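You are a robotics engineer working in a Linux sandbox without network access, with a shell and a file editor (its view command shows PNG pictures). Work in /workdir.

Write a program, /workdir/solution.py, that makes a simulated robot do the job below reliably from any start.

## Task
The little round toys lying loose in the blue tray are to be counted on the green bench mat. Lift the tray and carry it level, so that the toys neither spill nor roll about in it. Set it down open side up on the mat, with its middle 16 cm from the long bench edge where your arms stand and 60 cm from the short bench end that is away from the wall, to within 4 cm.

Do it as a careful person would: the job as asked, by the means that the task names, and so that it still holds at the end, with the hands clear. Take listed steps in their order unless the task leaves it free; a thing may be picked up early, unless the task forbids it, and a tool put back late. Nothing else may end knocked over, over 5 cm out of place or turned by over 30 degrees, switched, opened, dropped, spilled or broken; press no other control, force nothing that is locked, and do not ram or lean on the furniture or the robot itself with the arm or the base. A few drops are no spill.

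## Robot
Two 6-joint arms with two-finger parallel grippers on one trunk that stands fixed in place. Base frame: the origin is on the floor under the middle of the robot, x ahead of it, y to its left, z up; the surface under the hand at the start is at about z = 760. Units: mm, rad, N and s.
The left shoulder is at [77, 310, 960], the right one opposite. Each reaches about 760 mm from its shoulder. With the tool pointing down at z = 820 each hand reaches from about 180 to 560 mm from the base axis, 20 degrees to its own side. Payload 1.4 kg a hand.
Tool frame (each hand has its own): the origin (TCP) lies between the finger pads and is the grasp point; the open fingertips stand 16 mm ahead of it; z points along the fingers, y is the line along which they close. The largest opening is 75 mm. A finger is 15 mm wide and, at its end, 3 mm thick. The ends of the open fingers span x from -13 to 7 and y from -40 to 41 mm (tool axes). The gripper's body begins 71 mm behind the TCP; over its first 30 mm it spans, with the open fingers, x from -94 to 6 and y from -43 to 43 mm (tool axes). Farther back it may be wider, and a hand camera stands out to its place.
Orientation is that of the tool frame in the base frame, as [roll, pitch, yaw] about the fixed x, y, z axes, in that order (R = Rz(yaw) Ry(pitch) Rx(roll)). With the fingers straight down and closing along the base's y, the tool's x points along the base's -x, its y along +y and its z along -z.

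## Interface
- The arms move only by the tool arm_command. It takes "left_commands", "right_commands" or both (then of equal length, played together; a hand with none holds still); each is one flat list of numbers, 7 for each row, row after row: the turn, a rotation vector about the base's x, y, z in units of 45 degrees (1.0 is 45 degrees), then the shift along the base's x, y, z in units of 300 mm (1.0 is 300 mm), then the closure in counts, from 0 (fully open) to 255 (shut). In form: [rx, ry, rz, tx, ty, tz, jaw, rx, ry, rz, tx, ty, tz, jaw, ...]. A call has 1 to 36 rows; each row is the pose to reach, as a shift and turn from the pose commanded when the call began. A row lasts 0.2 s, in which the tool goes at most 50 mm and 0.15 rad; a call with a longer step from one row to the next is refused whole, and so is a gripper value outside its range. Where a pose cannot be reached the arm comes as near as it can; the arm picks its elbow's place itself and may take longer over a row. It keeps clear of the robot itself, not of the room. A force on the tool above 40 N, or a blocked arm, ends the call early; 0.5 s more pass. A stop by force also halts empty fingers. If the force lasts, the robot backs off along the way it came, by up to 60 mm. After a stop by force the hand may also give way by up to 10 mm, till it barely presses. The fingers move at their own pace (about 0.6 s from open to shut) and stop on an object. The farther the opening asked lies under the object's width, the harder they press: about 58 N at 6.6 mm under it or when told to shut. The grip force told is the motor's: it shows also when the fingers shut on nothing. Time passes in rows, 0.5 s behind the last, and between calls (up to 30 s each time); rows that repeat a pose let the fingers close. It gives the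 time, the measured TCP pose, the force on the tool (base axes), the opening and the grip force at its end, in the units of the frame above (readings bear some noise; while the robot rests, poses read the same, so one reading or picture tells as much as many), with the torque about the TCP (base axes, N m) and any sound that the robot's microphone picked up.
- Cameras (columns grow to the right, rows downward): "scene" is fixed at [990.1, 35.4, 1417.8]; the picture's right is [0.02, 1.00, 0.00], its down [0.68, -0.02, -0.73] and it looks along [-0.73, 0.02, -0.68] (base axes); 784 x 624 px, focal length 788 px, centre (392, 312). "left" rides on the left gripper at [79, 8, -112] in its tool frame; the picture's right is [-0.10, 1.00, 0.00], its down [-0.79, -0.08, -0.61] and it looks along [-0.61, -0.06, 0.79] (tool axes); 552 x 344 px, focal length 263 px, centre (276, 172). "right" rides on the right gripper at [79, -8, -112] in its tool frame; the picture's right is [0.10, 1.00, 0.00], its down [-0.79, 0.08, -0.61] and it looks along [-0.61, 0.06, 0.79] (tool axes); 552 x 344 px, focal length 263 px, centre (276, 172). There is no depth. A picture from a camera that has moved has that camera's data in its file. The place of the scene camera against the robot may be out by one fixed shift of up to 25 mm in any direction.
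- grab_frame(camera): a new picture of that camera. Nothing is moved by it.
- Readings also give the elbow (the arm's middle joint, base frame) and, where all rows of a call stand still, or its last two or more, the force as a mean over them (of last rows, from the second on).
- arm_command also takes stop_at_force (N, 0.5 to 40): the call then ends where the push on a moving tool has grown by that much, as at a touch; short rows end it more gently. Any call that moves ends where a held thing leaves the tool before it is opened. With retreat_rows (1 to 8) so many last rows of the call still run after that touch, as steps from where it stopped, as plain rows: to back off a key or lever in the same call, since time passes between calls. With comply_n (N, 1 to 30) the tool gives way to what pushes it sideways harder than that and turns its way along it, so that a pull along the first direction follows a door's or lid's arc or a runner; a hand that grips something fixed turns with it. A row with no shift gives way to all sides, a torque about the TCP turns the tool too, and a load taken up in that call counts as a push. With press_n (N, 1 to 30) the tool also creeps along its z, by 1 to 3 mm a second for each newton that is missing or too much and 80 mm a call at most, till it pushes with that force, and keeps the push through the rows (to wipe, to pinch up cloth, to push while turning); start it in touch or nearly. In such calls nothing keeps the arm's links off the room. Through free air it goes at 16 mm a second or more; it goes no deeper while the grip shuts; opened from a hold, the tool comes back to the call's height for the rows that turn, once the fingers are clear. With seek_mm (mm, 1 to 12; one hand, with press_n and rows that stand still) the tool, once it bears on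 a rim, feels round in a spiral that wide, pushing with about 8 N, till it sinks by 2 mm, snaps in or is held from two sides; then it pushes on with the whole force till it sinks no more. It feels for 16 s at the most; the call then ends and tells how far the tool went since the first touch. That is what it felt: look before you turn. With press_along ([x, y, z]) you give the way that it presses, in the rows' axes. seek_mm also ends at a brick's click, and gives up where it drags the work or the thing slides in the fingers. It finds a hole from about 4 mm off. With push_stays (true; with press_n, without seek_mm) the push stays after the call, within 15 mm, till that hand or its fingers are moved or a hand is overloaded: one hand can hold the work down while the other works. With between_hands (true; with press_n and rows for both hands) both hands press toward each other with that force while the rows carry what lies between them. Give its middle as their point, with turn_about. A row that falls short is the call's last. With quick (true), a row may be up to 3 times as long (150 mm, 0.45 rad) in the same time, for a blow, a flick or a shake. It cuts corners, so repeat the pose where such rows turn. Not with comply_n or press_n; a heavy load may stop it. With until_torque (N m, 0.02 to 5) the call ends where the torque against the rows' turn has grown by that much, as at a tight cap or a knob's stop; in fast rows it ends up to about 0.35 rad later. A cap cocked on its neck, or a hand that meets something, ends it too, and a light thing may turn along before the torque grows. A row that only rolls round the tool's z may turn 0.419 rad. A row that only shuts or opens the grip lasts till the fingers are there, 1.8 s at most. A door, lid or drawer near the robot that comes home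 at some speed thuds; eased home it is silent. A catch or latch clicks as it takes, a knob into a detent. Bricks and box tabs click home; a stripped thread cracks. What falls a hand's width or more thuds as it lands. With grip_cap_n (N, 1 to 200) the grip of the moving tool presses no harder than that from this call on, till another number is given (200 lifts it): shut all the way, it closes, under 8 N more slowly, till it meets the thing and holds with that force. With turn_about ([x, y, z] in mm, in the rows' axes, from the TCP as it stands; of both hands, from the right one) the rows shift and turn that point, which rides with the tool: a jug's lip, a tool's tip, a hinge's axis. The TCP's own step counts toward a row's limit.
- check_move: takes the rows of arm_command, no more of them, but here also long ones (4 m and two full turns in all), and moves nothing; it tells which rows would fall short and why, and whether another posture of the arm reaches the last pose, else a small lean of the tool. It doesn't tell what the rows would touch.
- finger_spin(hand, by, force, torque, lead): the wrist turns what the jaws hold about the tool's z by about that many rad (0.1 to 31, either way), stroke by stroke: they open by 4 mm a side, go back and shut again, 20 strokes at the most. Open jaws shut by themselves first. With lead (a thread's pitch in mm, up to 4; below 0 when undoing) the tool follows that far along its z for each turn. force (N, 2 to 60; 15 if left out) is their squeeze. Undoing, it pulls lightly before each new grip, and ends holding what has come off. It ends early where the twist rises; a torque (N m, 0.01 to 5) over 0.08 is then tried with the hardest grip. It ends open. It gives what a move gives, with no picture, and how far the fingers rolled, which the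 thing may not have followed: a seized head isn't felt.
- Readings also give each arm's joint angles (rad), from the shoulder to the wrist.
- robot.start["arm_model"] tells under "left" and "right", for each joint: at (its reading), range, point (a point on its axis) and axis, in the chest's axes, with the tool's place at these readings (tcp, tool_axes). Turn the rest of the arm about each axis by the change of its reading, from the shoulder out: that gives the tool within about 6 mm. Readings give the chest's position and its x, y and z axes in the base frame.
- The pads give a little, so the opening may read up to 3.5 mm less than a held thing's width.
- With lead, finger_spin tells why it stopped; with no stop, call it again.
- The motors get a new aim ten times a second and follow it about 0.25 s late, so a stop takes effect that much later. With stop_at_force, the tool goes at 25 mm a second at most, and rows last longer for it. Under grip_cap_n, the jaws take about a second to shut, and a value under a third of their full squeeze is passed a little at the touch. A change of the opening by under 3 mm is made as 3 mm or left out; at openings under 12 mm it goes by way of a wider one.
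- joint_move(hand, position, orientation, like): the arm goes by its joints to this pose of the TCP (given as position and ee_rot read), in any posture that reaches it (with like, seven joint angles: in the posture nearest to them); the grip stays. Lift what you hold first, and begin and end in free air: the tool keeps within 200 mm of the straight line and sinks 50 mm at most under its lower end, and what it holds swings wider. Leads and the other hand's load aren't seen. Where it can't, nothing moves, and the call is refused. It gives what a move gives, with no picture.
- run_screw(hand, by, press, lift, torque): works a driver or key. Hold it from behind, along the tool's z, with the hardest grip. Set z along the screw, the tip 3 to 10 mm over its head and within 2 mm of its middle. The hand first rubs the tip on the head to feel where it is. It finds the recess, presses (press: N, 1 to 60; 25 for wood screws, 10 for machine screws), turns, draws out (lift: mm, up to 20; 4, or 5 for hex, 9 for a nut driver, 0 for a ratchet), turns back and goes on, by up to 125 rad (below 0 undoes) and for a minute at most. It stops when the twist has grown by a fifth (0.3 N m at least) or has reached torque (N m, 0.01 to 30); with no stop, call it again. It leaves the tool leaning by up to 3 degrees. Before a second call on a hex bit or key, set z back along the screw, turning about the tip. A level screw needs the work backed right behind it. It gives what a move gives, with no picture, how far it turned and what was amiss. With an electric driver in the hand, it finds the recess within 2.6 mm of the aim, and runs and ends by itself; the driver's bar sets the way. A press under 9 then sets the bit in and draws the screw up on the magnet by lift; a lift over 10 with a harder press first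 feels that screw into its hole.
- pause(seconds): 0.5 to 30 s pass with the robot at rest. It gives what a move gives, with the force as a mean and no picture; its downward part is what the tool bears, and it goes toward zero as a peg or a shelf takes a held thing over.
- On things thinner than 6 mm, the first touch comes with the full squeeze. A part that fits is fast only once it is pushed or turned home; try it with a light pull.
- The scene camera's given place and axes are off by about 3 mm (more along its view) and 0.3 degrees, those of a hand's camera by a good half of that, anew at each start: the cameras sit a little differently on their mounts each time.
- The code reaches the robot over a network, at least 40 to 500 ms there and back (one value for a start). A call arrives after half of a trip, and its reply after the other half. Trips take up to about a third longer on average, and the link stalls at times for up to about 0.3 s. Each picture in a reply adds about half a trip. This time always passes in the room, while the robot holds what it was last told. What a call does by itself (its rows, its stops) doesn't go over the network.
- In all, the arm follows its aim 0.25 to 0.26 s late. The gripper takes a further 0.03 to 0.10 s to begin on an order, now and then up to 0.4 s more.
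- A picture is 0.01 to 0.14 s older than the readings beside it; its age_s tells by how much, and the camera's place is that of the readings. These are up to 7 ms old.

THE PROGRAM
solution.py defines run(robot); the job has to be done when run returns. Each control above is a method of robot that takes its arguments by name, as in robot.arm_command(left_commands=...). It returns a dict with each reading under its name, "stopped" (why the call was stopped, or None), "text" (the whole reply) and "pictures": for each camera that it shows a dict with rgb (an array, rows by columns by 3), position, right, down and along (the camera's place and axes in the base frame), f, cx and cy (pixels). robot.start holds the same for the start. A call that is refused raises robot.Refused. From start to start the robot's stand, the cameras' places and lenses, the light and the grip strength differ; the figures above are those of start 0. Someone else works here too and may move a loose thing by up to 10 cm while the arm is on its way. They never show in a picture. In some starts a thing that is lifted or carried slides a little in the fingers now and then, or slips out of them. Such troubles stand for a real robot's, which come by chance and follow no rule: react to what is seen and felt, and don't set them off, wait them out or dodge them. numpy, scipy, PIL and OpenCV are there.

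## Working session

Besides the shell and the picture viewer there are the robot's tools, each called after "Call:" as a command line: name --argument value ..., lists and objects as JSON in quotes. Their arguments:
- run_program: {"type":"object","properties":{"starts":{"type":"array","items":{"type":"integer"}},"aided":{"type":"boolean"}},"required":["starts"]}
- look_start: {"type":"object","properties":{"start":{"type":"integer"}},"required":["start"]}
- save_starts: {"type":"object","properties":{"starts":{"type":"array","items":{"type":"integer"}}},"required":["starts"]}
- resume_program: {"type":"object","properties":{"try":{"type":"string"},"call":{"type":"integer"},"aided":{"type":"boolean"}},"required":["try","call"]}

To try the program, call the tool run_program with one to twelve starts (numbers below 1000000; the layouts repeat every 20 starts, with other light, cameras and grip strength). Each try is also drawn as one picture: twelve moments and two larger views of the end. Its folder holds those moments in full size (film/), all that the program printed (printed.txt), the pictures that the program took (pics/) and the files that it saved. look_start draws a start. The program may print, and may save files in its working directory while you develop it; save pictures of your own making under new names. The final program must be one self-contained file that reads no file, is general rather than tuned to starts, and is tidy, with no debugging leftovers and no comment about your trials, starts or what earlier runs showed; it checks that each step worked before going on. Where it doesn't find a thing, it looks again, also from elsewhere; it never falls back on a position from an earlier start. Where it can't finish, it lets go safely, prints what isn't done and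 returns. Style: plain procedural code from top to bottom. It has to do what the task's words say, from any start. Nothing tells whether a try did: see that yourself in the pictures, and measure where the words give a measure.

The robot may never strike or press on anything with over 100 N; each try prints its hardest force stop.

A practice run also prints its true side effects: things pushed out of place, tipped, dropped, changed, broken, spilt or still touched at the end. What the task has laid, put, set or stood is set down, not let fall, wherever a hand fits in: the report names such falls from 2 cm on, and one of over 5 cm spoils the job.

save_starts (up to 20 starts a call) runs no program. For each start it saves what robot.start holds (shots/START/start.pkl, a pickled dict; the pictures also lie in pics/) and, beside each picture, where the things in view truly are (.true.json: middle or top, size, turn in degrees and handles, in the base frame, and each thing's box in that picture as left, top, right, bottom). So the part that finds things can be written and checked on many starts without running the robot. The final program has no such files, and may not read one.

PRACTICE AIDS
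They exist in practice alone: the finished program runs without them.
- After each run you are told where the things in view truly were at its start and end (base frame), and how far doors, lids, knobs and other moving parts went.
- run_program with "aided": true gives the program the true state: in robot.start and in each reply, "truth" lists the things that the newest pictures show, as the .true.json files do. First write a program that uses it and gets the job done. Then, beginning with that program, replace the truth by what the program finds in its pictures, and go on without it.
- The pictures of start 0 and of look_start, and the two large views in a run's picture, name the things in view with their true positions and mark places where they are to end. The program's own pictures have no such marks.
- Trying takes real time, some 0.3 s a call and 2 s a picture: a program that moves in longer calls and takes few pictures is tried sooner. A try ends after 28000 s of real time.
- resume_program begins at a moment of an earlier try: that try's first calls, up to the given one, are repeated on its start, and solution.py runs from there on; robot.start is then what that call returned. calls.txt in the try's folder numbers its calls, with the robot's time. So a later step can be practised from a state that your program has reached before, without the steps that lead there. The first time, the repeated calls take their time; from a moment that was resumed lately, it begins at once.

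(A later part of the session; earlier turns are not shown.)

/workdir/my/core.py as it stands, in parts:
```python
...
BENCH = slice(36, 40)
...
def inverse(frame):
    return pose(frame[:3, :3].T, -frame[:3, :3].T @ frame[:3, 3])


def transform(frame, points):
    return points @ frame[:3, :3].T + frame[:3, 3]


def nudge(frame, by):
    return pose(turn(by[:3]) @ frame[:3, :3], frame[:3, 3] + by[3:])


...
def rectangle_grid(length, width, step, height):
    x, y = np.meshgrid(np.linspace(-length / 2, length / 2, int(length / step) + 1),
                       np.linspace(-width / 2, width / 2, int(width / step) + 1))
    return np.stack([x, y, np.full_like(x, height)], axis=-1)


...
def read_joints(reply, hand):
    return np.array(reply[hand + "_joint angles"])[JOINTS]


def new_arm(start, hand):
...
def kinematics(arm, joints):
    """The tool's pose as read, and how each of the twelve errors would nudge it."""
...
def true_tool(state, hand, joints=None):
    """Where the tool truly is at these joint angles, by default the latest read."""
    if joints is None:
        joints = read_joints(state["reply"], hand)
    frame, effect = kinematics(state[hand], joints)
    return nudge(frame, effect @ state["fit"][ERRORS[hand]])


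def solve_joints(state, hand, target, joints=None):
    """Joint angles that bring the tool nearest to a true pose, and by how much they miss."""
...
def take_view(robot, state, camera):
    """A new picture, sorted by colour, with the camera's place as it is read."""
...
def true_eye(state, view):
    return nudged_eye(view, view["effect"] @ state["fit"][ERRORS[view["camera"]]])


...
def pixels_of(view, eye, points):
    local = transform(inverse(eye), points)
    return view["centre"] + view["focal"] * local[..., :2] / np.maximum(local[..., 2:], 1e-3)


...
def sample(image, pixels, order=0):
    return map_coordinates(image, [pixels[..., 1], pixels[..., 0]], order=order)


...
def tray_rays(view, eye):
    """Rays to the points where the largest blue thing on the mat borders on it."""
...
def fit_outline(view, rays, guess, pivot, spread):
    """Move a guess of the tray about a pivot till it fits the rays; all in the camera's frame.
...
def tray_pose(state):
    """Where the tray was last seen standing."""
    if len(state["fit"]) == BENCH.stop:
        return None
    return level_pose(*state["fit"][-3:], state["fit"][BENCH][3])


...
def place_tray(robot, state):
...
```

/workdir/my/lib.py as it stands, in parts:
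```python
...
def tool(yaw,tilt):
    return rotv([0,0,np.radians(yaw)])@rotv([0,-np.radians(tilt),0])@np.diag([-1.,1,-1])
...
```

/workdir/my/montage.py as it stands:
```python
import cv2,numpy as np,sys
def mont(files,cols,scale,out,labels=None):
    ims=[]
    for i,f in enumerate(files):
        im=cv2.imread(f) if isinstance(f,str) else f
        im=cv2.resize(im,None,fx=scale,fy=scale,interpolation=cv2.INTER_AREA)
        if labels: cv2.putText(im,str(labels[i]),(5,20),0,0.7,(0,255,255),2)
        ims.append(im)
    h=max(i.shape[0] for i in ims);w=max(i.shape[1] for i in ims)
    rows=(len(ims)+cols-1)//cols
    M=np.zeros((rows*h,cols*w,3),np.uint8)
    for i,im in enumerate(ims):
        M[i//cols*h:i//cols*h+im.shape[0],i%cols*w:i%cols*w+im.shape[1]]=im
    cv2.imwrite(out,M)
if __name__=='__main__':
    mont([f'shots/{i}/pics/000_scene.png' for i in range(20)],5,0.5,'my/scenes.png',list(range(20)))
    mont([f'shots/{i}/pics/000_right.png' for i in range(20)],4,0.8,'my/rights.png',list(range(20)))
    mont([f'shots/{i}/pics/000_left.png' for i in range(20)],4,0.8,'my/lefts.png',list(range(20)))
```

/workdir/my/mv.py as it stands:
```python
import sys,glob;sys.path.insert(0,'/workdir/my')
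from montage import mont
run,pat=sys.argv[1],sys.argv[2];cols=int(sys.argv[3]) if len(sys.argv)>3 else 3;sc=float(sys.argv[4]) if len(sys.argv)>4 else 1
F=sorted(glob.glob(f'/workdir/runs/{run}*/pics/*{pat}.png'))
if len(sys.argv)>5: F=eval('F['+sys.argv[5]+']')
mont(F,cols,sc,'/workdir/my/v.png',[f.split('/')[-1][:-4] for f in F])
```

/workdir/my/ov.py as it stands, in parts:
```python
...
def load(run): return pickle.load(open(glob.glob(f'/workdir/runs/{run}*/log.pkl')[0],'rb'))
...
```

```bash
cd /workdir && cat runs/007_start0/dbg.txt | cut -c1-330
```

```text
1 look scene ['tray', 'edge'] 40 dcost 2.6 tray [657.1  95.  760.   45.    0. ] goal [698.3 149.2 760. ] h134.9 cpu0.1 T[636, 99, 785]y-45 tilt0 [760, 810]
3 look right ['tray', 'edge'] 40 dcost 5.1 tray [636.9  96.9 759.9  44.8   0. ] goal [686.7 159.3 759.9] h134.7 cpu0.1 T[636, 99, 785]y-45 tilt0 [760, 810]
5 look right ['tray', 'edge'] 40 dcost 2.7 tray [633.9  95.5 759.9  44.8   0. ] goal [686.1 159.6 759.9] h134.7 cpu0.1 T[636, 99, 785]y-45 tilt0 [760, 810]
7 look right ['tray', 'edge'] 40 dcost 1.4 tray [632.3  94.1 760.   44.8   0. ] goal [686.  159.7 760. ] h134.7 cpu0.1 T[636, 99, 785]y-45 tilt0 [760, 810]
9 look left ['tray', 'edge'] 40 dcost 3.1 tray [633.5  95.  759.7  44.8   0. ] goal [686.1 159.3 759.7] h134.7 cpu0.1 T[636, 99, 785]y-45 tilt0 [760, 810] b[622, 141, 777] b[651, 57, 777]
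11 look left ['tray', 'edge'] 40 dcost 3.3 tray [635.1  95.3 759.7  44.6   0. ] goal [686.5 158.  759.7] h134.6 cpu0.1 T[636, 99, 785]y-45 tilt0 [760, 810] b[622, 141, 777] b[651, 57, 777]
13 look left ['tray', 'edge'] 40 dcost 2.3 tray [636.4  94.9 759.7  44.6   0. ] goal [687.2 156.7 759.7] h134.5 cpu0.1 T[636, 99, 785]y-45 tilt0 [760, 810] b[622, 141, 777] b[651, 57, 777]
16 look right ['end'] None dcost 2.0 tray [636.5  95.  759.8  44.6   0. ] goal [ 357.1 -167.8  759.8] h134.5 cpu0.1 T[636, 99, 785]y-45 tilt0 [760, 810]
18 look right ['end'] None dcost 0.8 tray [636.5  95.1 759.9  44.6   0. ] goal [ 358.  -167.2  759.9] h134.6 cpu0.1 T[636, 99, 785]y-45 tilt0 [760, 810] b[622, 141, 777] b[651, 57, 777]
20 look right ['end'] None dcost 0.5 tray [636.5  95.  760.   44.6   0. ] goal [ 357.8 -167.4  760. ] h134.6 cpu0.0 T[636, 99, 785]y-45 tilt0 [760, 810] b[622, 141, 777] b[651, 57, 777]
23 look left ['tray'] 40 dcost 2.1 tray [636.6  95.2 759.9  44.6   0. ] goal [ 357.9 -167.5  759.9] h134.6 cpu0.1 T[636, 99, 785]y-45 tilt0 [760, 810] b[622, 141, 777] b[651, 57, 777]
25 look right ['tray', 'edge'] 40 dcost 5.6 tray [635.8  93.8 760.1  44.6   0. ] goal [ 358.4 -167.   760.1] h134.5 cpu0.1 T[636, 99, 785]y-45 tilt0 [760, 810] b[622, 141, 777] b[651, 57, 777]
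27 look right ['tray', 'edge'] 40 dcost 4.5 tray [635.5  93.  760.4  44.6   0. ] goal [ 358.7 -167.   760.4] h134.5 cpu0.1 T[636, 99, 785]y-45 tilt0 [760, 810] b[622, 141, 777] b[651, 57, 777]
plan cpu0.2 grip [ 0.  82.8 29. ] head 45 lean 20 place [ 358.7 -167.   760.4   40.6    0. ] shift [0. 0. 0.] room 24 toycells 0
29 look left ['tray', 'edge'] 43 dcost 5.9 tray [635.9  92.5 760.5  44.4   0. ] goal [ 358.8 -167.7  760.5] h134.4 cpu0.1 T[636, 99, 785]y-45 tilt0 [760, 810] b[622, 141, 777] b[651, 57, 777]
30 glide t68.0 True [578.  151.7 851.5] err [-0.3 -0.1  0.2] [ 0.5 -0.3  2.3] trim [ 0.  -0.3  1.  -0.6  0.1 -0.1] gap 75.0 F [-5.7, 2.3, -0.1]
31 look left ['tray', 'edge'] 46 dcost 2.6 tray [638.3  94.7 760.5  44.4   0. ] goal [ 358.8 -168.   760.5] h134.4 cpu0.1 T[636, 99, 785]y-45 tilt0 [760, 810] b[622, 141, 777] b[651, 57, 777]
32 glide t70.1 True [580.4 153.8 834.5] err [ 0.2  1.3 -0.4] [-4.3 -0.1 -9.6] trim [-0.  -0.7  0.2 -0.3  0.3  0.1] gap 21.5 F [-6.2, 0.7, -0.3]
33 look left ['tray', 'edge'] 49 dcost 2.2 tray [638.5  95.  760.5  44.4   0. ] goal [ 358.8 -168.1  760.5] h134.4 cpu0.1 T[636, 99, 785]y-45 tilt0 [760, 810] b[622, 141, 777] b[651, 57, 777]
34 glide t72.1 True [580.6 154.2 834.5] err [-0.3 -0.4 -0.1] [ 2.1 -1.   5. ] trim [ 0.  -1.   1.7 -1.1  0.5  0.2] gap 21.5 F [0.9, -0.7, 0.8]
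35 glide t73.7 True [580.6 154.2 834.5] err [ 0.   0.7 -0.1] [-1.9  0.2 -8.4] trim [ 0.  -1.3  0.9 -0.5  0.6  0.3] gap 21.5 F [-6.8, 3.1, -0.9]
36 glide t75.1 True [580.6 154.2 834.5] err [ 0.1 -0.3  0.1] [1.3 0.4 3.4] trim [ 0.  -1.5  1.9 -1.2  0.5  0.2] gap 21.5 F [-5.7, 2.2, -0.9]
37 glide t77.3 True [580.6 154.2 809.5] err [ 0.1 -0.3  0.1] [-1.8  2.5  1.1] trim [ 0.1 -0.3 -0.4  0.1  0.4  0.2] gap 21.5 F [-9.5, 2.7, -0.6]
38 glide t78.8 True [580.6 154.2 809.5] err [-0.2 -1.3 -0.1] [ 2.5 -1.1 10.4] trim [ 0.1  0.8 -1.   0.5  0.3  0.3] gap 21.5 F [3.6, -0.7, 1.5]
39 glide t80.2 True [580.6 154.2 809.5] err [-0.1 -0.7  0. ] [2.2 0.  5.8] trim [ 0.1  1.2 -0.9  0.5  0.2  0.3] gap 21.5 F [-6.6, 1.6, 0.5]
40 glide t82.3 True [580.6 154.2 789.5] err [ 0.3  1.1 -0. ] [-2.9  1.2 -5.7] trim [ 0.1  0.5 -0.3 -0.2  0.2  0.3] gap 21.5 F [2.3, -2.5, 3.3]
41 glide t83.7 True [580.6 154.2 789.5] err [ 0.4  0.8 -0.1] [-3.   0.5 -6.1] trim [ 0.1  0.  -0.3 -0.3  0.1  0.3] gap 21.5 F [5.3, -1.9, 2.7]
42 glide t85.1 True [580.6 154.2 789.5] err [ 0.3  0.9 -0.1] [-3.   0.1 -5.9] trim [ 0.  -0.4 -0.3 -0.5  0.1  0.4] gap 21.5 F [-7.5, 2.2, 1.5]
43   inhand None T[636, 99, 785]y-45 tilt0 [760, 810] b[622, 141, 777] b[651, 57, 777]
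44 glide t88.8 True [577.7 154.3 890. ] err [-0.2 -0.4 -0.3] [-8.3  2.3 -3.4] trim [0. 0. 0. 0. 0. 0.] gap 21.5 F [3.8, -0.8, -1.2]
47 look left ['tray'] 49 dcost 8.8 tray [635.7  93.7 760.4  44.4   0. ] goal [ 358.2 -167.5  760.4] h134.5 cpu0.1 T[636, 99, 785]y-45 tilt0 [760, 810] b[622, 141, 777] b[651, 57, 777]
49 look right ['tray', 'edge'] 49 dcost 4.7 tray [635.1  92.7 760.5  44.4   0. ] goal [ 358.4 -167.2  760.5] h134.5 cpu0.1 T[636, 99, 785]y-45 tilt0 [760, 810] b[622, 141, 777] b[651, 57, 777]
51 look right ['tray', 'edge'] 49 dcost 3.9 tray [635.1  92.5 760.7  44.5   0. ] goal [ 358.4 -167.3  760.7] h134.5 cpu0.1 T[636, 99, 785]y-45 tilt0 [760, 810] b[622, 141, 777] b[651, 57, 777]
plan cpu0.4 grip [ 0.  82.8 29. ] head 44 lean 20 place [ 358.4 -167.3  760.7   40.5    0. ] shift [0. 0. 0.] room 24 toycells 0
53 look left ['tray', 'edge'] 52 dcost 3.3 tray [634.   91.4 760.7  44.4   0. ] goal [ 358.4 -167.5  760.7] h134.4 cpu0.1 T[636, 99, 785]y-45 tilt0 [760, 810] b[622, 141, 777] b[651, 57, 777]
54 glide t108.6 True [576.  150.5 851.7] err [ 0.1  0.1 -0. ] [-1.1 -1.4 -0.2] trim [-0.1  0.1 -0.2 -0.  -0.1 -0.1] gap 75.0 F [-6.4, 1.2, -0.2]
55 look left ['tray', 'edge'] 55 dcost 1.4 tray [636.2  93.6 760.6  44.5   0. ] goal [ 358.3 -167.6  760.6] h134.5 cpu0.1 T[636, 99, 785]y-45 tilt0 [760, 810] b[622, 141, 777] b[651, 57, 777]
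56 glide t110.9 True [578.2 152.7 834.6] err [-0.3 -0.2 -0.3] [ 0.3 -0.   2.2] trim [-0.1  0.4 -0.6  0.3  0.1  0.2] gap 21.8 F [3.6, -1.4, -0.1]
57 look left ['tray', 'edge'] 58 dcost 1.8 tray [636.8  94.3 760.6  44.4   0. ] goal [ 358.3 -167.7  760.6] h134.5 cpu0.1 T[636, 99, 785]y-45 tilt0 [760, 810] b[622, 141, 777] b[651, 57, 777]
58 glide t113.0 True [578.8 153.4 834.6] err [-0.4 -0.3  0.1] [ 1.9 -0.1  3.8] trim [ 0.   0.3  0.3 -0.2  0.4  0.2] gap 21.8 F [-4.2, 1.3, 0.7]
59 glide t114.4 True [578.8 153.4 834.6] err [-0.   0.7  0.1] [-1.   0.9 -3.1] trim [ 0.1 -0.4  1.3 -0.8  0.5  0.2] gap 21.8 F [-4.0, 0.3, -0.8]
60 glide t116.7 True [578.8 153.4 809.6] err [ 0.3  0.6 -0.1] [-2.8  1.5 -6.9] trim [ 0.1 -0.3  0.  -0.1  0.5  0.3] gap 21.8 F [7.2, -2.1, -0.1]
61 glide t118.1 True [578.8 153.4 809.6] err [ 0.   0.1 -0. ] [-0.7  0.4 -0.5] trim [ 0.2 -0.2 -0.4  0.1  0.5  0.3] gap 21.8 F [-1.9, -0.5, 0.2]
62 glide t120.2 True [578.8 153.4 789.6] err [ 0.1  0.1 -0.1] [ 0.1 -0.6  1.3] trim [ 0.1 -0.4  0.3 -0.5  0.4  0.4] gap 21.8 F [-8.1, 2.4, 1.3]
63   inhand (array([-0.1, -0.1,  0.1]), array([ 1.3, -1.4, -0.6]), array([636.6,  92.3, 760.5,  44.3,   0.2])) T[636, 99, 785]y-45 tilt0 [760, 810] b[622, 141, 777] b[651, 57, 777]
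65   inhand (array([ 0.5, -0. , -0.3]), array([-3.4,  2.7,  1.5]), array([639.3,  96.6, 758.9,  44.5,   0.9])) T[635, 100, 785]y-45 tilt0 [760, 810] b[621, 143, 777] b[650, 58, 777]
66 glide t124.2 True [580.6 152.5 795. ] err [ 0.4  0.2 -0. ] [-2.   1.6 -2.6] trim [ 0.1 -0.  -0.8  0.1  0.2  0.4] gap 4.5 F [-8.4, 2.5, -0.8]
67   inhand (array([ 0.3, -0.1,  0. ]), array([ 5.3,  0.1, -1.3]), array([633.2,  94.6, 761.2,  44.4,   0.3])) T[634, 102, 785]y-45 tilt0 [760, 810] b[620, 145, 777] b[648, 60, 777]
68 glide t126.4 True [584.6 156.3 809.6] err [ 0.7  1.1 -0.1] [-5.2  0.  -4.3] trim [-0.1 -0.1 -1.2 -0.3 -0.1  0.3] gap 3.5 F [-6.5, 2.0, -2.1]
69   inhand (array([-0.2,  0.7,  0.2]), array([-2.4,  0.2,  1.2]), array([634.6,  98.6, 772.1,  44.3,   1.8])) T[634, 102, 795]y-45 tilt2 [766, 824] b[619, 145, 788] b[647, 60, 786]
70 glide t128.7 True [582.8 154.2 829.8] err [ 0.2 -0.7  0.3] [1.9 1.2 6.8] trim [-0.1 -0.1 -0.2 -0.9 -0.4  0.2] gap 3.5 F [4.9, -2.5, -1.4]
71   inhand (array([-0.2,  0.3,  0.1]), array([-0.4, -0. , -0.8]), array([641.7,  98.1, 806.5,  44.8,   0.3])) T[640, 104, 828]y-45 tilt1 [800, 856] b[626, 147, 821] b[655, 62, 820]
72 glide t131.7 True [548.1 121.8 829. ] err [0.5 1.3 0.3] [-4.3  2.1 -9.9] trim [-0.  -0.7 -0.6 -1.  -0.4  0. ] gap 3.5 F [7.8, -2.6, -2.0]
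73   inhand (array([-0.2, -0.5,  0.1]), array([-0.1, -0.1,  0.8]), array([599.8,  66.6, 785.9,  44.2,   1.5])) T[599, 72, 808]y-45 tilt2 [780, 836] b[585, 115, 802] b[613, 30, 799]
74 glide t134.7 True [513.2  89.1 829.7] err [0.1 0.2 0.1] [-1.4  1.  -2.2] trim [-0.  -0.7 -1.  -0.8 -0.4  0. ] gap 3.5 F [7.3, -3.1, -1.8]
75   inhand (array([-0.2,  0.6,  0. ]), array([ 1.6,  0.1, -2.8]), array([565.5,  30. , 798. ,  43.6,   0.8])) T[567, 37, 819]y-46 tilt1 [792, 846] b[554, 80, 811] b[581, -5, 810]
76 glide t137.5 True [480.5  58.3 827.7] err [-0.1  0.1 -0. ] [-0.5 -0.7 -0.4] trim [-0.1 -0.7 -1.  -0.8 -0.3 -0. ] gap 3.5 F [6.8, -3.1, -2.7]
77   inhand (array([-0. , -1.8, -0. ]), array([ 2.9, -0.2,  2.1]), array([532.7,  -4. , 795.1,  43. ,   1.7])) T[535, 4, 819]y-46 tilt1 [791, 847] b[522, 47, 812] b[549, -38, 810]
78 glide t140.5 True [447.3  27.3 830.6] err [-0.   0.5 -0.1] [-1.8  0.9 -0.2] trim [-0.  -0.6 -1.2 -0.9 -0.1  0.1] gap 3.5 F [4.3, -1.8, -3.0]
79   inhand (array([-0.1,  0.3, -0.1]), array([-0.6,  0.1, -0.3]), array([496.8, -34.2, 798.6,  42.5,   0.7])) T[501, -26, 822]y-47 tilt1 [794, 849] b[488, 17, 814] b[513, -69, 813]
80 glide t143.5 True [412.5  -5.6 830.1] err [-0.1  0.  -0. ] [ 0.3 -2.   1.3] trim [-0.1 -0.8 -0.7 -1.2  0.  -0. ] gap 3.5 F [4.6, -3.5, -1.9]
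81   inhand (array([ 0. , -0.2,  0. ]), array([ 0.2, -0. ,  0.1]), array([464. , -70.5, 799.9,  41.9,   0.1])) T[469, -63, 823]y-47 tilt0 [797, 849] b[456, -19, 815] b[481, -105, 815]
82 glide t146.4 True [378.  -38.  830.3] err [-0.6 -0.6 -0.1] [ 2.6 -2.4  3.9] trim [-0.1 -0.5 -0.5 -1.  -0.   0.1] gap 3.5 F [-3.3, 4.6, -2.2]
83   inhand (array([ 0. , -0.2,  0. ]), array([-0.1, -0. , -0.2]), array([ 431.5, -104.1,  804. ,   41.4,    0.9])) T[436, -97, 827]y-48 tilt1 [801, 853] b[424, -54, 818] b[448, -140, 819]
84 glide t149.6 True [343.4 -70.5 830.1] err [-0.4  0.4 -0.1] [-0.8 -1.1  0.2] trim [-0.  -0.5 -0.4 -1.   0.4  0.2] gap 3.5 F [-3.6, 6.5, -2.1]
85   inhand (array([-0. ,  1.3, -0.1]), array([0.4, 0.1, 0.9]), array([ 391.7, -136.2,  798.1,   40.9,    1.9])) T[399, -128, 822]y-48 tilt1 [794, 849] b[387, -85, 813] b[411, -171, 814]
86 glide t152.6 True [ 309.  -103.1  831.1] err [-0.1 -0.2  0.2] [ 1.2 -1.8  0.6] trim [-0.  -0.8  0.2 -1.3  0.3 -0. ] gap 3.5 F [1.7, -0.9, -1.3]
87   inhand (array([ 0. , -0.1,  0. ]), array([-0. , -0. , -0.1]), array([ 360. , -168.9,  799.6,   40.7,    0.3])) T[367, -163, 822]y-49 tilt1 [794, 849] b[355, -119, 814] b[378, -206, 813]
88 glide t155.2 True [ 308.9 -103.1  813. ] err [ 0.3 -0.1  0.2] [-1.1  2.4 -3. ] trim [-0.1 -0.7 -0.6 -0.8  0.2 -0.2] gap 3.5 F [0.5, 0.4, 0.3]
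89   inhand (array([-0.1,  0.5,  0. ]), array([-0.5,  0. , -0.5]), array([ 357.5, -164.5,  777.9,   40.7,    0.4])) T[364, -159, 801]y-49 tilt1 [773, 829] b[353, -115, 794] b[376, -202, 792]
90 glide t157.5 True [ 308.8 -103.3  799.4] err [-0.   0.2  0.2] [ 0.5  0.7 -0.4] trim [ 0.  -0.7 -0.6 -0.9  0.3 -0.3] gap 3.5 F [1.1, -1.0, 0.3]
91   inhand (array([ 0. , -1.3, -0.1]), array([-0.4, -0.1, -0.2]), array([ 359.9, -165.8,  767.4,   40.7,    1.1])) T[365, -161, 789]y-49 tilt1 [761, 818] b[354, -117, 782] b[377, -204, 781]
92 glide t160.1 True [ 308.5 -103.4  788.1] err [-0.5 -0.2 -0.5] [ 1.  -1.7  5.6] trim [ 0.  -0.7 -0.6 -0.9  0.3 -0.3] gap 3.5 F [-0.6, -0.6, 2.4]
93 glide t161.7 True [ 308.5 -103.4  783.1] err [-0.6 -0.2 -0.5] [ 1.2 -2.1 10.6] trim [ 0.  -0.7 -0.6 -0.9  0.3 -0.3] gap 3.5 F [-0.2, -0.3, 3.2]
94 glide t163.3 True [ 308.5 -103.4  778.1] err [-0.5 -0.2 -0.6] [ 0.3 -2.3 14.7] trim [ 0.  -0.7 -0.6 -0.9  0.3 -0.3] gap 3.5 F [0.9, -1.2, 6.2]
96 glide t169.2 True [ 307.6 -104.4  890. ] err [ 0.   0.3 -0.3] [ 0.4  1.  -0.4] trim [0. 0. 0. 0. 0. 0.] gap 21.5 F [-0.6, 2.2, -2.3]
99 look left ['tray'] 61 dcost 8.6 tray [ 359.4 -167.4  760.6   40.2    0. ] goal [ 358.3 -167.7  760.6] h134.5 cpu0.1 T[362, -164, 785]y-50 tilt0 [760, 810] b[352, -120, 777] b[373, -207, 777]
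```

View /workdir/runs/007_start0/film.png

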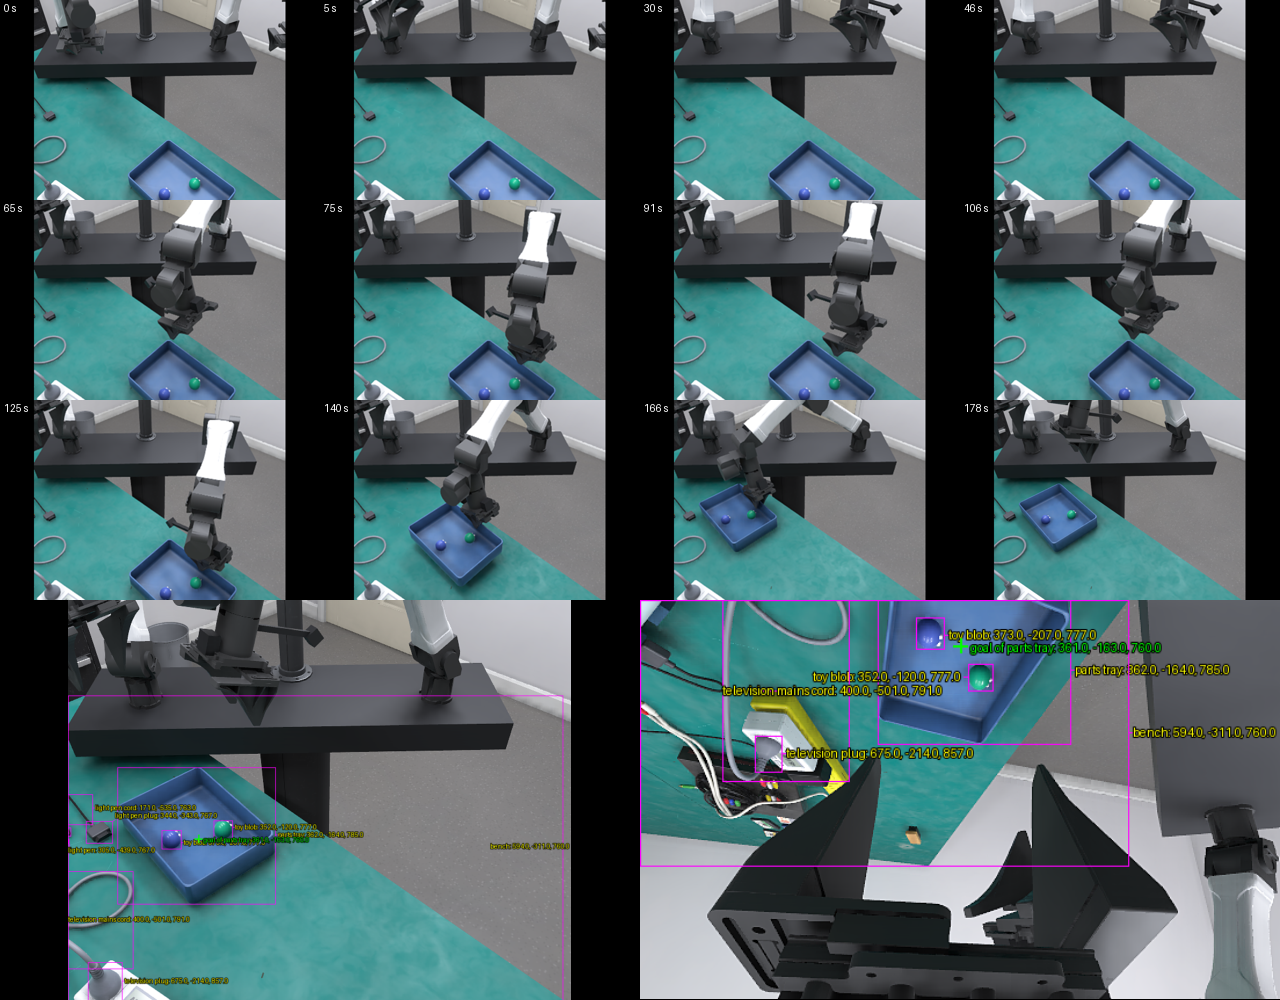

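```bash
cd /workdir && ls runs/007_start0 runs/007_start0/pics | head -80 | tr '\n' ' '; python3 my/mv.py 007_start0 left 4 0.7 3:19
```

```text
runs/007_start0: calls.txt dbg.txt film film.png log.pkl pics printed.txt room28.png room52.png solution.py  runs/007_start0/pics: 000_left.json 000_left.png 000_right.json 000_right.png 000_scene.json 000_scene.png 001_scene.json 001_scene.png 003_right.json 003_right.png 006_right.json 006_right.png 009_right.json 009_right.png 011_left.json 011_left.png 014_left.json 014_left.png 016_left.json 016_left.png 020_right.json 020_right.png 023_right.json 023_right.png 025_right.json 025_right.png 029_left.json 029_left.png 033_right.json 033_right.png 035_right.json 035_right.png 038_left.json 038_left.png 040_left.json 040_left.png 043_left.json 043_left.png 055_left.json 055_left.png 061_left.json 061_left.png 064_right.json 064_right.png 066_right.json 066_right.png 069_left.json 069_left.png 071_left.json 071_left.png 073_left.json 073_left.png 081_left.json 081_left.png 083_left.json 083_left.png 085_left.json 085_left.png 088_left.json 088_left.png 090_left.json 090_left.png 093_left.json 093_left.png 095_left.json 095_left.png 097_left.json 
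```

View /workdir/my/v.png

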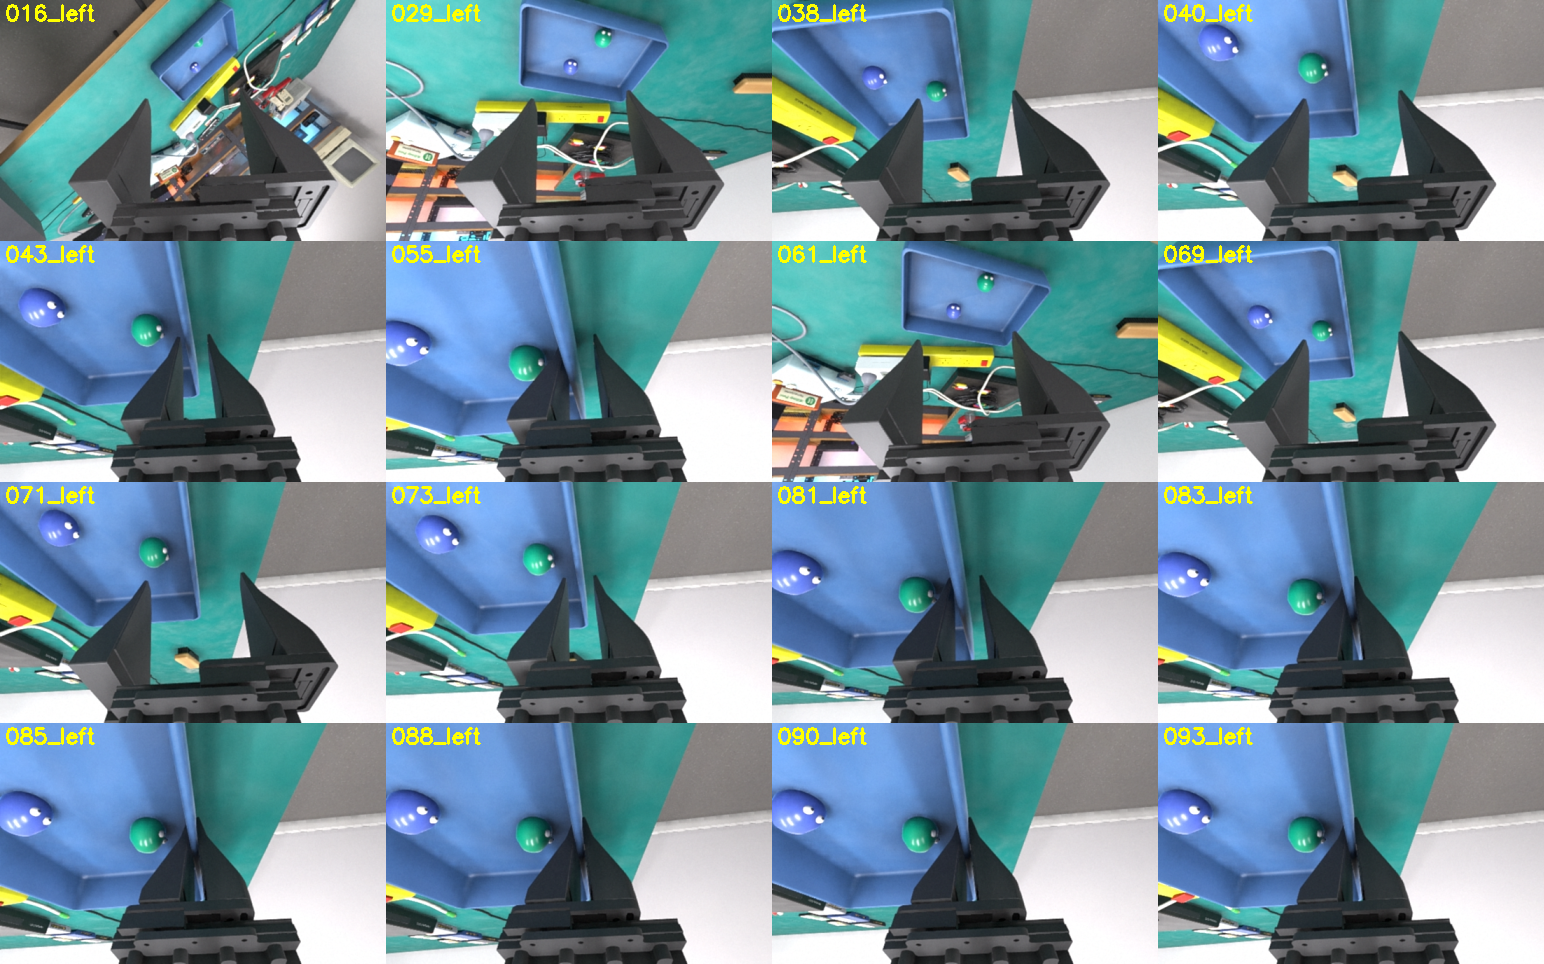

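```bash
cd /workdir && cat > my/replay.py <<'EOF'
import pickle,sys,numpy as np,importlib
sys.path.insert(0,'/workdir/my')
import core as C
np.set_printoptions(precision=2,suppress=True,linewidth=200)
class Stop(BaseException): pass
class Fake:
    class Refused(Exception): pass
    def __init__(s,run,upto=None):
        s.L=pickle.load(open(f'/workdir/runs/{run}/log.pkl','rb'));s.start=s.L[0][2];s.i=0;s.upto=upto
    def nxt(s,kind):
        s.i+=1
        if s.upto and s.i>s.upto or s.i>=len(s.L): raise Stop()
        assert s.L[s.i][0]==kind,(s.i,kind)
        return s.L[s.i][2]
    def arm_command(s,**k): return s.nxt('arm')
    def grab_frame(s,**k): return s.nxt('grab')
def replay(run,upto):
    r=Fake(run,upto)
    st={h:C.new_arm(r.start,h) for h in('left','right')}
    st.update(reply=r.start,views=[],sights=[],cost=0.0,fit=np.r_[np.zeros(C.BENCH.stop-1),C.BENCH_Z])
    try: C.place_tray(r,st)
    except Stop: pass
    return r,st
EOF
cat > my/t1.py <<'EOF'
from replay import *
import cv2
r,st=replay('007_start0',42)
r.upto=None;r.i=42
v=C.take_view(r,st,'left');eye=C.true_eye(st,v)
rays=C.tray_rays(v,eye);print(len(rays))
exp=C.inverse(C.true_tool(st,'left'))@C.tray_pose(st);tool=C.inverse(st['left']['camera'])
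tray,cost,ex=C.fit_outline(v,rays,tool@exp,tool,[0.5*C.DEG,0.5*C.DEG,3*C.DEG,10,10,3]);print(ex.mean())
im=v['rgb'].astype(np.uint8)[...,::-1].copy();im=cv2.resize(im,None,fx=2,fy=2)
px=rays[:,:2]/rays[:,2:]*v['focal']+v['centre']
for p,e in zip(px,ex): cv2.circle(im,tuple((p*2+.5).astype(int)),2,(0,255,0) if e else (0,0,255),-1)
for T,c in((tool@exp,(0,255,255)),(tray,(255,255,255))):
    for p in C.pixels_of(v,np.eye(4),C.transform(T,C.TRAY_SHAPE)):
        if abs(p).max()<2000: cv2.circle(im,tuple((p*2).astype(int)),2,c,-1)
# toys
v=st['views'][10];tray=C.tray_pose(st);print(v['camera'])
grid=C.rectangle_grid(226,156,3,17);pix=C.pixels_of(v,C.true_eye(st,v),C.transform(tray,grid))
t=C.sample(v['tint'],pix);rgb=np.stack([C.sample(v['rgb'][...,k],pix) for k in(2,1,0)],-1)
d=(t-np.median(t))
a=cv2.resize(rgb.astype(np.uint8),None,fx=7,fy=7,interpolation=0);b=cv2.resize(cv2.applyColorMap((128+d*200).clip(0,255).astype(np.uint8),cv2.COLORMAP_JET),None,fx=7,fy=7,interpolation=0)
ab=np.hstack([a,b]);ab=np.pad(ab,((0,0),(0,im.shape[1]-ab.shape[1]),(0,0)))
print(d.min(),d.max())
cv2.imwrite('/workdir/my/v.png',np.vstack([im,ab]))
EOF
cd my && python3 t1.py
```

```text
241
0.5767634854771784
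left
-2.0886447 0.39598584
```

View /workdir/my/v.png

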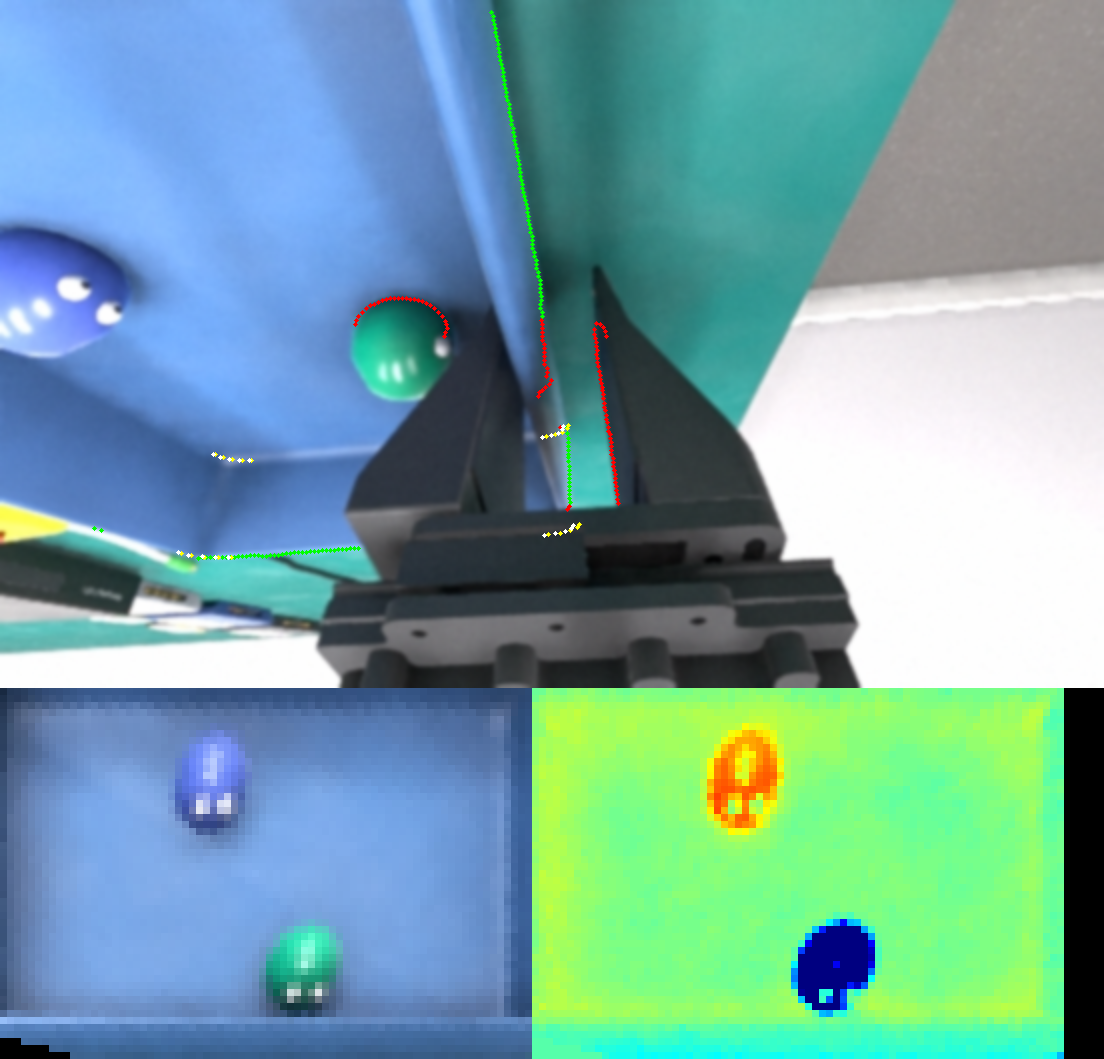

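```bash
cd /workdir && cat > my/t2.py <<'EOF'
from replay import *
import sys
run=sys.argv[1]
L=pickle.load(open(f'/workdir/runs/{run}/log.pkl','rb'))
arm=C.new_arm(L[0][2],'left');st={'left':arm,'fit':np.zeros(40)}
cmd=arm['command'];q=arm['aim'].copy();qc=q.copy()
for i,(k,a,r) in enumerate(L):
    if k=='arm' and 'left_commands' in a:
        rows=np.reshape(a['left_commands'],(-1,7));Q=[]
        for row in rows:
            T=C.nudge(cmd,row[:6]*([np.pi/4]*3+[300]*3));qc,_=C.solve_joints(st,'left',T,qc);qc,_=C.solve_joints(st,'left',T,qc);Q.append(qc)
        cmd=T;qn=C.read_joints(r,'left')
        print(i,len(rows),'moved',np.degrees(qn-q).round(1),'lag',np.degrees(qc-qn),'gap',r['left_finger_gap'])
        q=qn
EOF
cd my && python3 t2.py 007_start0
```

```text
8 15 moved [ 56.6   8.5 -19.  -16.5   6.9  43.9] lag [ 0.38  0.41 -0.09 -0.61  0.4   0.18] gap 75.0
10 17 moved [-41.2 -10.2  18.   -3.2 -43.  -69.3] lag [-0.25 -0.23 -0.14  0.25 -0.3  -0.41] gap 75.0
12 11 moved [ 35.9 -29.8  26.  -15.4  40.9   3.6] lag [ 0.16 -0.44  0.35 -0.34  0.15 -0.05] gap 75.0
22 19 moved [ -3.8  70.1 -79.6  30.5  -9.5  45.4] lag [-0.16  0.71 -0.62  0.41 -0.17  0.18] gap 75.0
28 18 moved [ 6.7 11.3  1.5  2.4 21.3 73.7] lag [ 0.06  0.12  0.95 -0.76  0.28  0.18] gap 75.0
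30 8 moved [ -8.3  13.5 -16.7  -1.   -1.5  -8.7] lag [-0.15  0.42  0.62 -0.46 -0.24 -0.55] gap 75.0
32 4 moved [-0.2  0.1  6.2 -5.  -0.1 -0.8] lag [-0.24  0.03  0.65 -0.64 -0.06 -0.18] gap 21.5
34 3 moved [-0.1  0.2 -3.6  1.7  0.1  0.2] lag [-0.19 -0.33  1.59 -1.2   0.21 -0.18] gap 21.5
35 3 moved [ 0.  -0.2  3.3 -1.9  0.   0. ] lag [-0.17 -0.52 -0.2  -0.02  0.37 -0.11] gap 21.5
36 3 moved [ 0.   0.  -2.6  1.7  0.4  0.2] lag [-0.15 -0.76  1.57 -1.15  0.12 -0.22] gap 21.5
37 7 moved [-0.1 -2.5 11.2 -8.7  0.  -0.1] lag [-0.01 -0.28 -0.64  0.21 -0.   -0.15] gap 21.5
38 3 moved [ 0.2  0.2 -2.5  1.2  0.   0. ] lag [-0.14  0.73 -0.47  0.24 -0.13 -0.12] gap 21.5
39 3 moved [-0.1  1.  -0.9  0.5 -0.1  0. ] lag [-0.08  0.84 -0.12  0.11 -0.2  -0.1 ] gap 21.5
40 6 moved [ 0.   2.2  2.6 -3.  -0.1  0. ] lag [-0.06  1.03  0.71 -0.83 -0.17 -0.07] gap 21.5
41 3 moved [ 0.1 -0.4  0.9 -0.7  0.1  0. ] lag [-0.15  0.7   0.4  -0.74 -0.28 -0.04] gap 21.5
42 3 moved [ 0.   0.1 -0.2  0.1 -0.1  0. ] lag [-0.21  0.19  0.53 -0.98 -0.25 -0.01] gap 21.5
44 11 moved [  0.   -0.7 -22.2  22.4  -0.1  -0.3] lag [-0.08 -2.88  4.71 -2.84  0.08 -0.24] gap 21.5
45 4 moved [ 0.  -1.4  2.2 -1.5  0.   0. ] lag [-0.08 -1.51  2.47 -1.35  0.08 -0.24] gap 75.0
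46 16 moved [  1.4 -22.3  19.3  -7.1 -19.9 -64.7] lag [ 0.26 -1.44  1.02 -0.62 -0.18 -0.33] gap 75.0
52 18 moved [ 6.9 10.   3.   1.4 21.3 74. ] lag [ 0.21  1.1  -0.77  0.31  0.42  0.15] gap 75.0
54 8 moved [ -7.8  13.5 -15.9  -1.4  -1.1  -8.5] lag [-0.4   0.95 -0.98  0.38 -0.56 -0.55] gap 75.0
56 4 moved [-0.6 -0.8  4.9 -4.7 -0.5 -0.8] lag [-0.25 -0.23  0.03 -0.03 -0.22 -0.13] gap 21.8
58 3 moved [-0.1  1.  -2.3  1.2  0.   0.2] lag [-0.14  0.81 -0.07 -0.1  -0.01 -0.21] gap 21.8
59 3 moved [ 0.   0.8 -0.1  0.4  0.1  0. ] lag [-0.04 -0.13  0.9  -0.9   0.15 -0.18] gap 21.8
60 7 moved [ 0.1 -1.5  9.5 -8.1  0.3 -0.1] lag [-0.06 -0.81  0.25 -0.19 -0.02 -0.04] gap 21.8
61 3 moved [ 0.  -0.1 -1.2  0.8 -0.1  0.1] lag [-0.04 -0.62  0.22 -0.25  0.02 -0.05] gap 21.8
62 6 moved [ 0.1  1.2  1.8 -2.9  0.1  0. ] lag [-0.14  0.35  1.37 -1.09 -0.08 -0.03] gap 21.8
64 4 moved [-0.1 -0.2  1.  -1.3 -0.2  0. ] lag [-0.08  0.28  1.03 -0.31  0.08 -0.01] gap 3.5
66 3 moved [ 0.1  1.3 -3.6  3.4  0.6  0. ] lag [ 0.02  0.99 -2.1   0.78  0.23  0.11] gap 4.5
68 4 moved [-0.2  3.4 -9.9  7.6  0.  -0.2] lag [-0.38  0.66 -2.16 -0.04 -0.25 -0.11] gap 3.5
70 5 moved [ 0.1 -1.6 -3.7  3.1  0.7  0.5] lag [ 0.15 -0.98 -0.54 -0.81 -0.06  0.56] gap 3.5
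72 8 moved [  4.7 -10.9  25.2 -11.2   0.5   4.4] lag [ 0.18 -1.86  0.06 -1.47  0.08  0.36] gap 3.5
74 8 moved [ 4.9 -6.6 10.5 -3.6  0.1  4.5] lag [ 0.19 -1.5  -0.48 -1.1   0.06  0.41] gap 3.5
76 7 moved [ 5.3 -3.4  6.3 -1.8  0.9  4.9] lag [ 0.13 -1.57 -0.28 -1.2   0.2   0.35] gap 3.5
78 8 moved [ 4.6 -2.1  2.9  1.4 -1.6  4.4] lag [ 0.22 -1.41 -0.56 -0.57 -0.42  0.53] gap 3.5
80 8 moved [ 6.1 -0.6  0.8  1.2  0.8  5.9] lag [ 0.08 -1.7   0.27 -0.98  0.48  0.36] gap 3.5
82 8 moved [ 5.7 -0.2 -0.2  1.5  0.1  5.4] lag [ 0.13  0.4  -1.15 -0.54  0.27  0.49] gap 3.5
84 8 moved [ 5.7  1.9 -2.6  3.3 -0.9  5.5] lag [ 0.19  0.31 -1.18 -0.57  0.11  0.65] gap 3.5
86 8 moved [ 6.2  3.7 -7.   5.5  1.8  6.5] lag [ 0.14 -0.1  -0.3  -0.98  0.71  0.29] gap 3.5
88 6 moved [ 0.   0.4  4.3 -4.3  0.   0. ] lag [ 0.08  0.24 -0.22 -1.06  0.4   0.  ] gap 3.5
90 5 moved [ 0.   1.4  0.  -1.4  0.1  0. ] lag [ 0.3   0.11  0.18 -1.34  0.85  0.11] gap 3.5
92 6 moved [-0.3 -0.2  1.5 -2.6 -1.1 -1.2] lag [-0.11  0.79  0.24 -1.32 -0.04 -0.1 ] gap 3.5
93 4 moved [ 0.   0.   0.  -0.1  0.   0. ] lag [-0.11  1.22  0.63 -2.01 -0.04 -0.1 ] gap 3.5
94 4 moved [0.1 0.1 0.  0.  0.  0. ] lag [-0.23  1.54  0.98 -2.81 -0.04 -0.1 ] gap 3.5
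95 4 moved [ 0.  -0.1 -0.1  0.6 -0.1  0. ] lag [-0.23  1.66  1.1  -3.44  0.07 -0.1 ] gap 21.5
96 12 moved [ -0.2  -3.9 -14.8  18.7  -0.2  -0.5] lag [ 0.07 -0.51 -1.02  0.56 -0.28  0.11] gap 21.5
97 4 moved [ 0.1  0.  -1.1  0.7 -0.1  0. ] lag [ 0.01 -0.51  0.07 -0.12 -0.16  0.11] gap 75.0
98 23 moved [ -2.1 -25.2  20.7 -18.8 -19.  -98.5] lag [-0.23 -0.88  0.2  -0.47 -0.17 -0.39] gap 75.0
```

```bash
cd /workdir && cat > my/t3.py <<'EOF'
from replay import *
import sys
L=pickle.load(open(f'/workdir/runs/{sys.argv[1]}/log.pkl','rb'))
arm=C.new_arm(L[0][2],'left');print(np.degrees(arm['limits']));print(arm['points'],arm['axes'],arm['at'])
for i in (28,30,32,37,40,42,44,45,62,68,70,72,80,86,92):
    r=L[i][2];q=C.read_joints(r,'left');T,E=C.kinematics(arm,q)
    print(i,np.degrees(q).round(1),T[:3,3],np.linalg.svd(E[:,:6]*np.array([200]*3+[1]*3)[:,None])[1][-1].round(1),r['left_elbow'])
EOF
cd my && python3 t3.py 007_start0
```

```text
[[-148.  -88.    2.  -88.    2. -118.]
 [ 173.  118.  175.   88.  178.  118.]]
[[ 60.  300.  -40.9]
 [ 77.4 309.9   0. ]
 [ 97.  321.2 263. ]
 [315.7 446.7 272. ]
 [350.2 466.5 198.1]
 [315.9 447.2 162.7]] [[ 0.    0.   -1.  ]
 [-0.5   0.87  0.  ]
 [-0.5   0.87  0.  ]
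 [-0.5   0.87  0.  ]
 [ 0.87  0.5   0.  ]
 [ 0.   -0.01  1.  ]] [-0.52  0.09  1.69  1.36  1.58 -0.52]
28 [ 24.4  54.8  43.7  75.9 107.   67.6] [514.14 104.55 890.08] 33.2 [274.9, 203.2, 1112.1]
30 [ 16.1  68.3  27.   74.9 105.5  58.9] [575.61 159.43 850.25] 15.0 [315.0, 226.1, 1057.8]
32 [ 15.9  68.4  33.2  69.9 105.4  58.1] [572.81 162.04 821.76] 21.6 [315.0, 227.1, 1056.8]
37 [ 15.7  65.9  41.5  62.7 105.9  58.4] [575.12 164.9  807.47] 30.0 [311.0, 229.1, 1068.1]
40 [ 15.8  69.3  40.7  61.4 105.7  58.4] [573.91 163.6  780.84] 29.2 [317.0, 227.1, 1053.0]
42 [ 15.9  69.   41.4  60.8 105.7  58.4] [573.85 162.51 780.62] 29.9 [316.1, 226.9, 1055.1]
44 [ 15.9  68.3  19.2  83.2 105.6  58.1] [566.5  164.37 883.59] 6.3 [314.9, 227.1, 1056.8]
45 [ 15.9  66.9  21.4  81.7 105.6  58.1] [567.77 164.01 886.01] 8.9 [312.9, 228.0, 1064.1]
62 [ 15.9  68.7  40.4  61.3 105.8  58.3] [577.32 161.9  787.87] 28.9 [316.2, 226.8, 1055.9]
68 [ 15.7  73.2  28.   71.  106.2  58.1] [577.88 165.3  802.32] 16.0 [323.0, 225.9, 1036.1]
70 [ 15.8  71.6  24.3  74.1 106.9  58.6] [583.41 164.53 833.44] 12.0 [320.0, 226.1, 1043.0]
72 [ 20.5  60.7  49.5  62.9 107.4  63. ] [542.58 132.37 816.07] 37.9 [293.8, 212.1, 1088.9]
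80 [ 41.4  48.   70.   60.1 107.6  82.7] [413.22  -0.15 828.67] 56.0 [222.2, 157.1, 1136.9]
86 [ 59.1  53.4  60.2  70.4 108.6 100.1] [312.45 -98.1  828.86] 48.2 [178.9, 101.0, 1117.1]
92 [ 58.8  55.   66.   62.1 107.6  98.9] [311.67 -98.18 790.95] 52.4 [181.9, 97.9, 1111.0]
```

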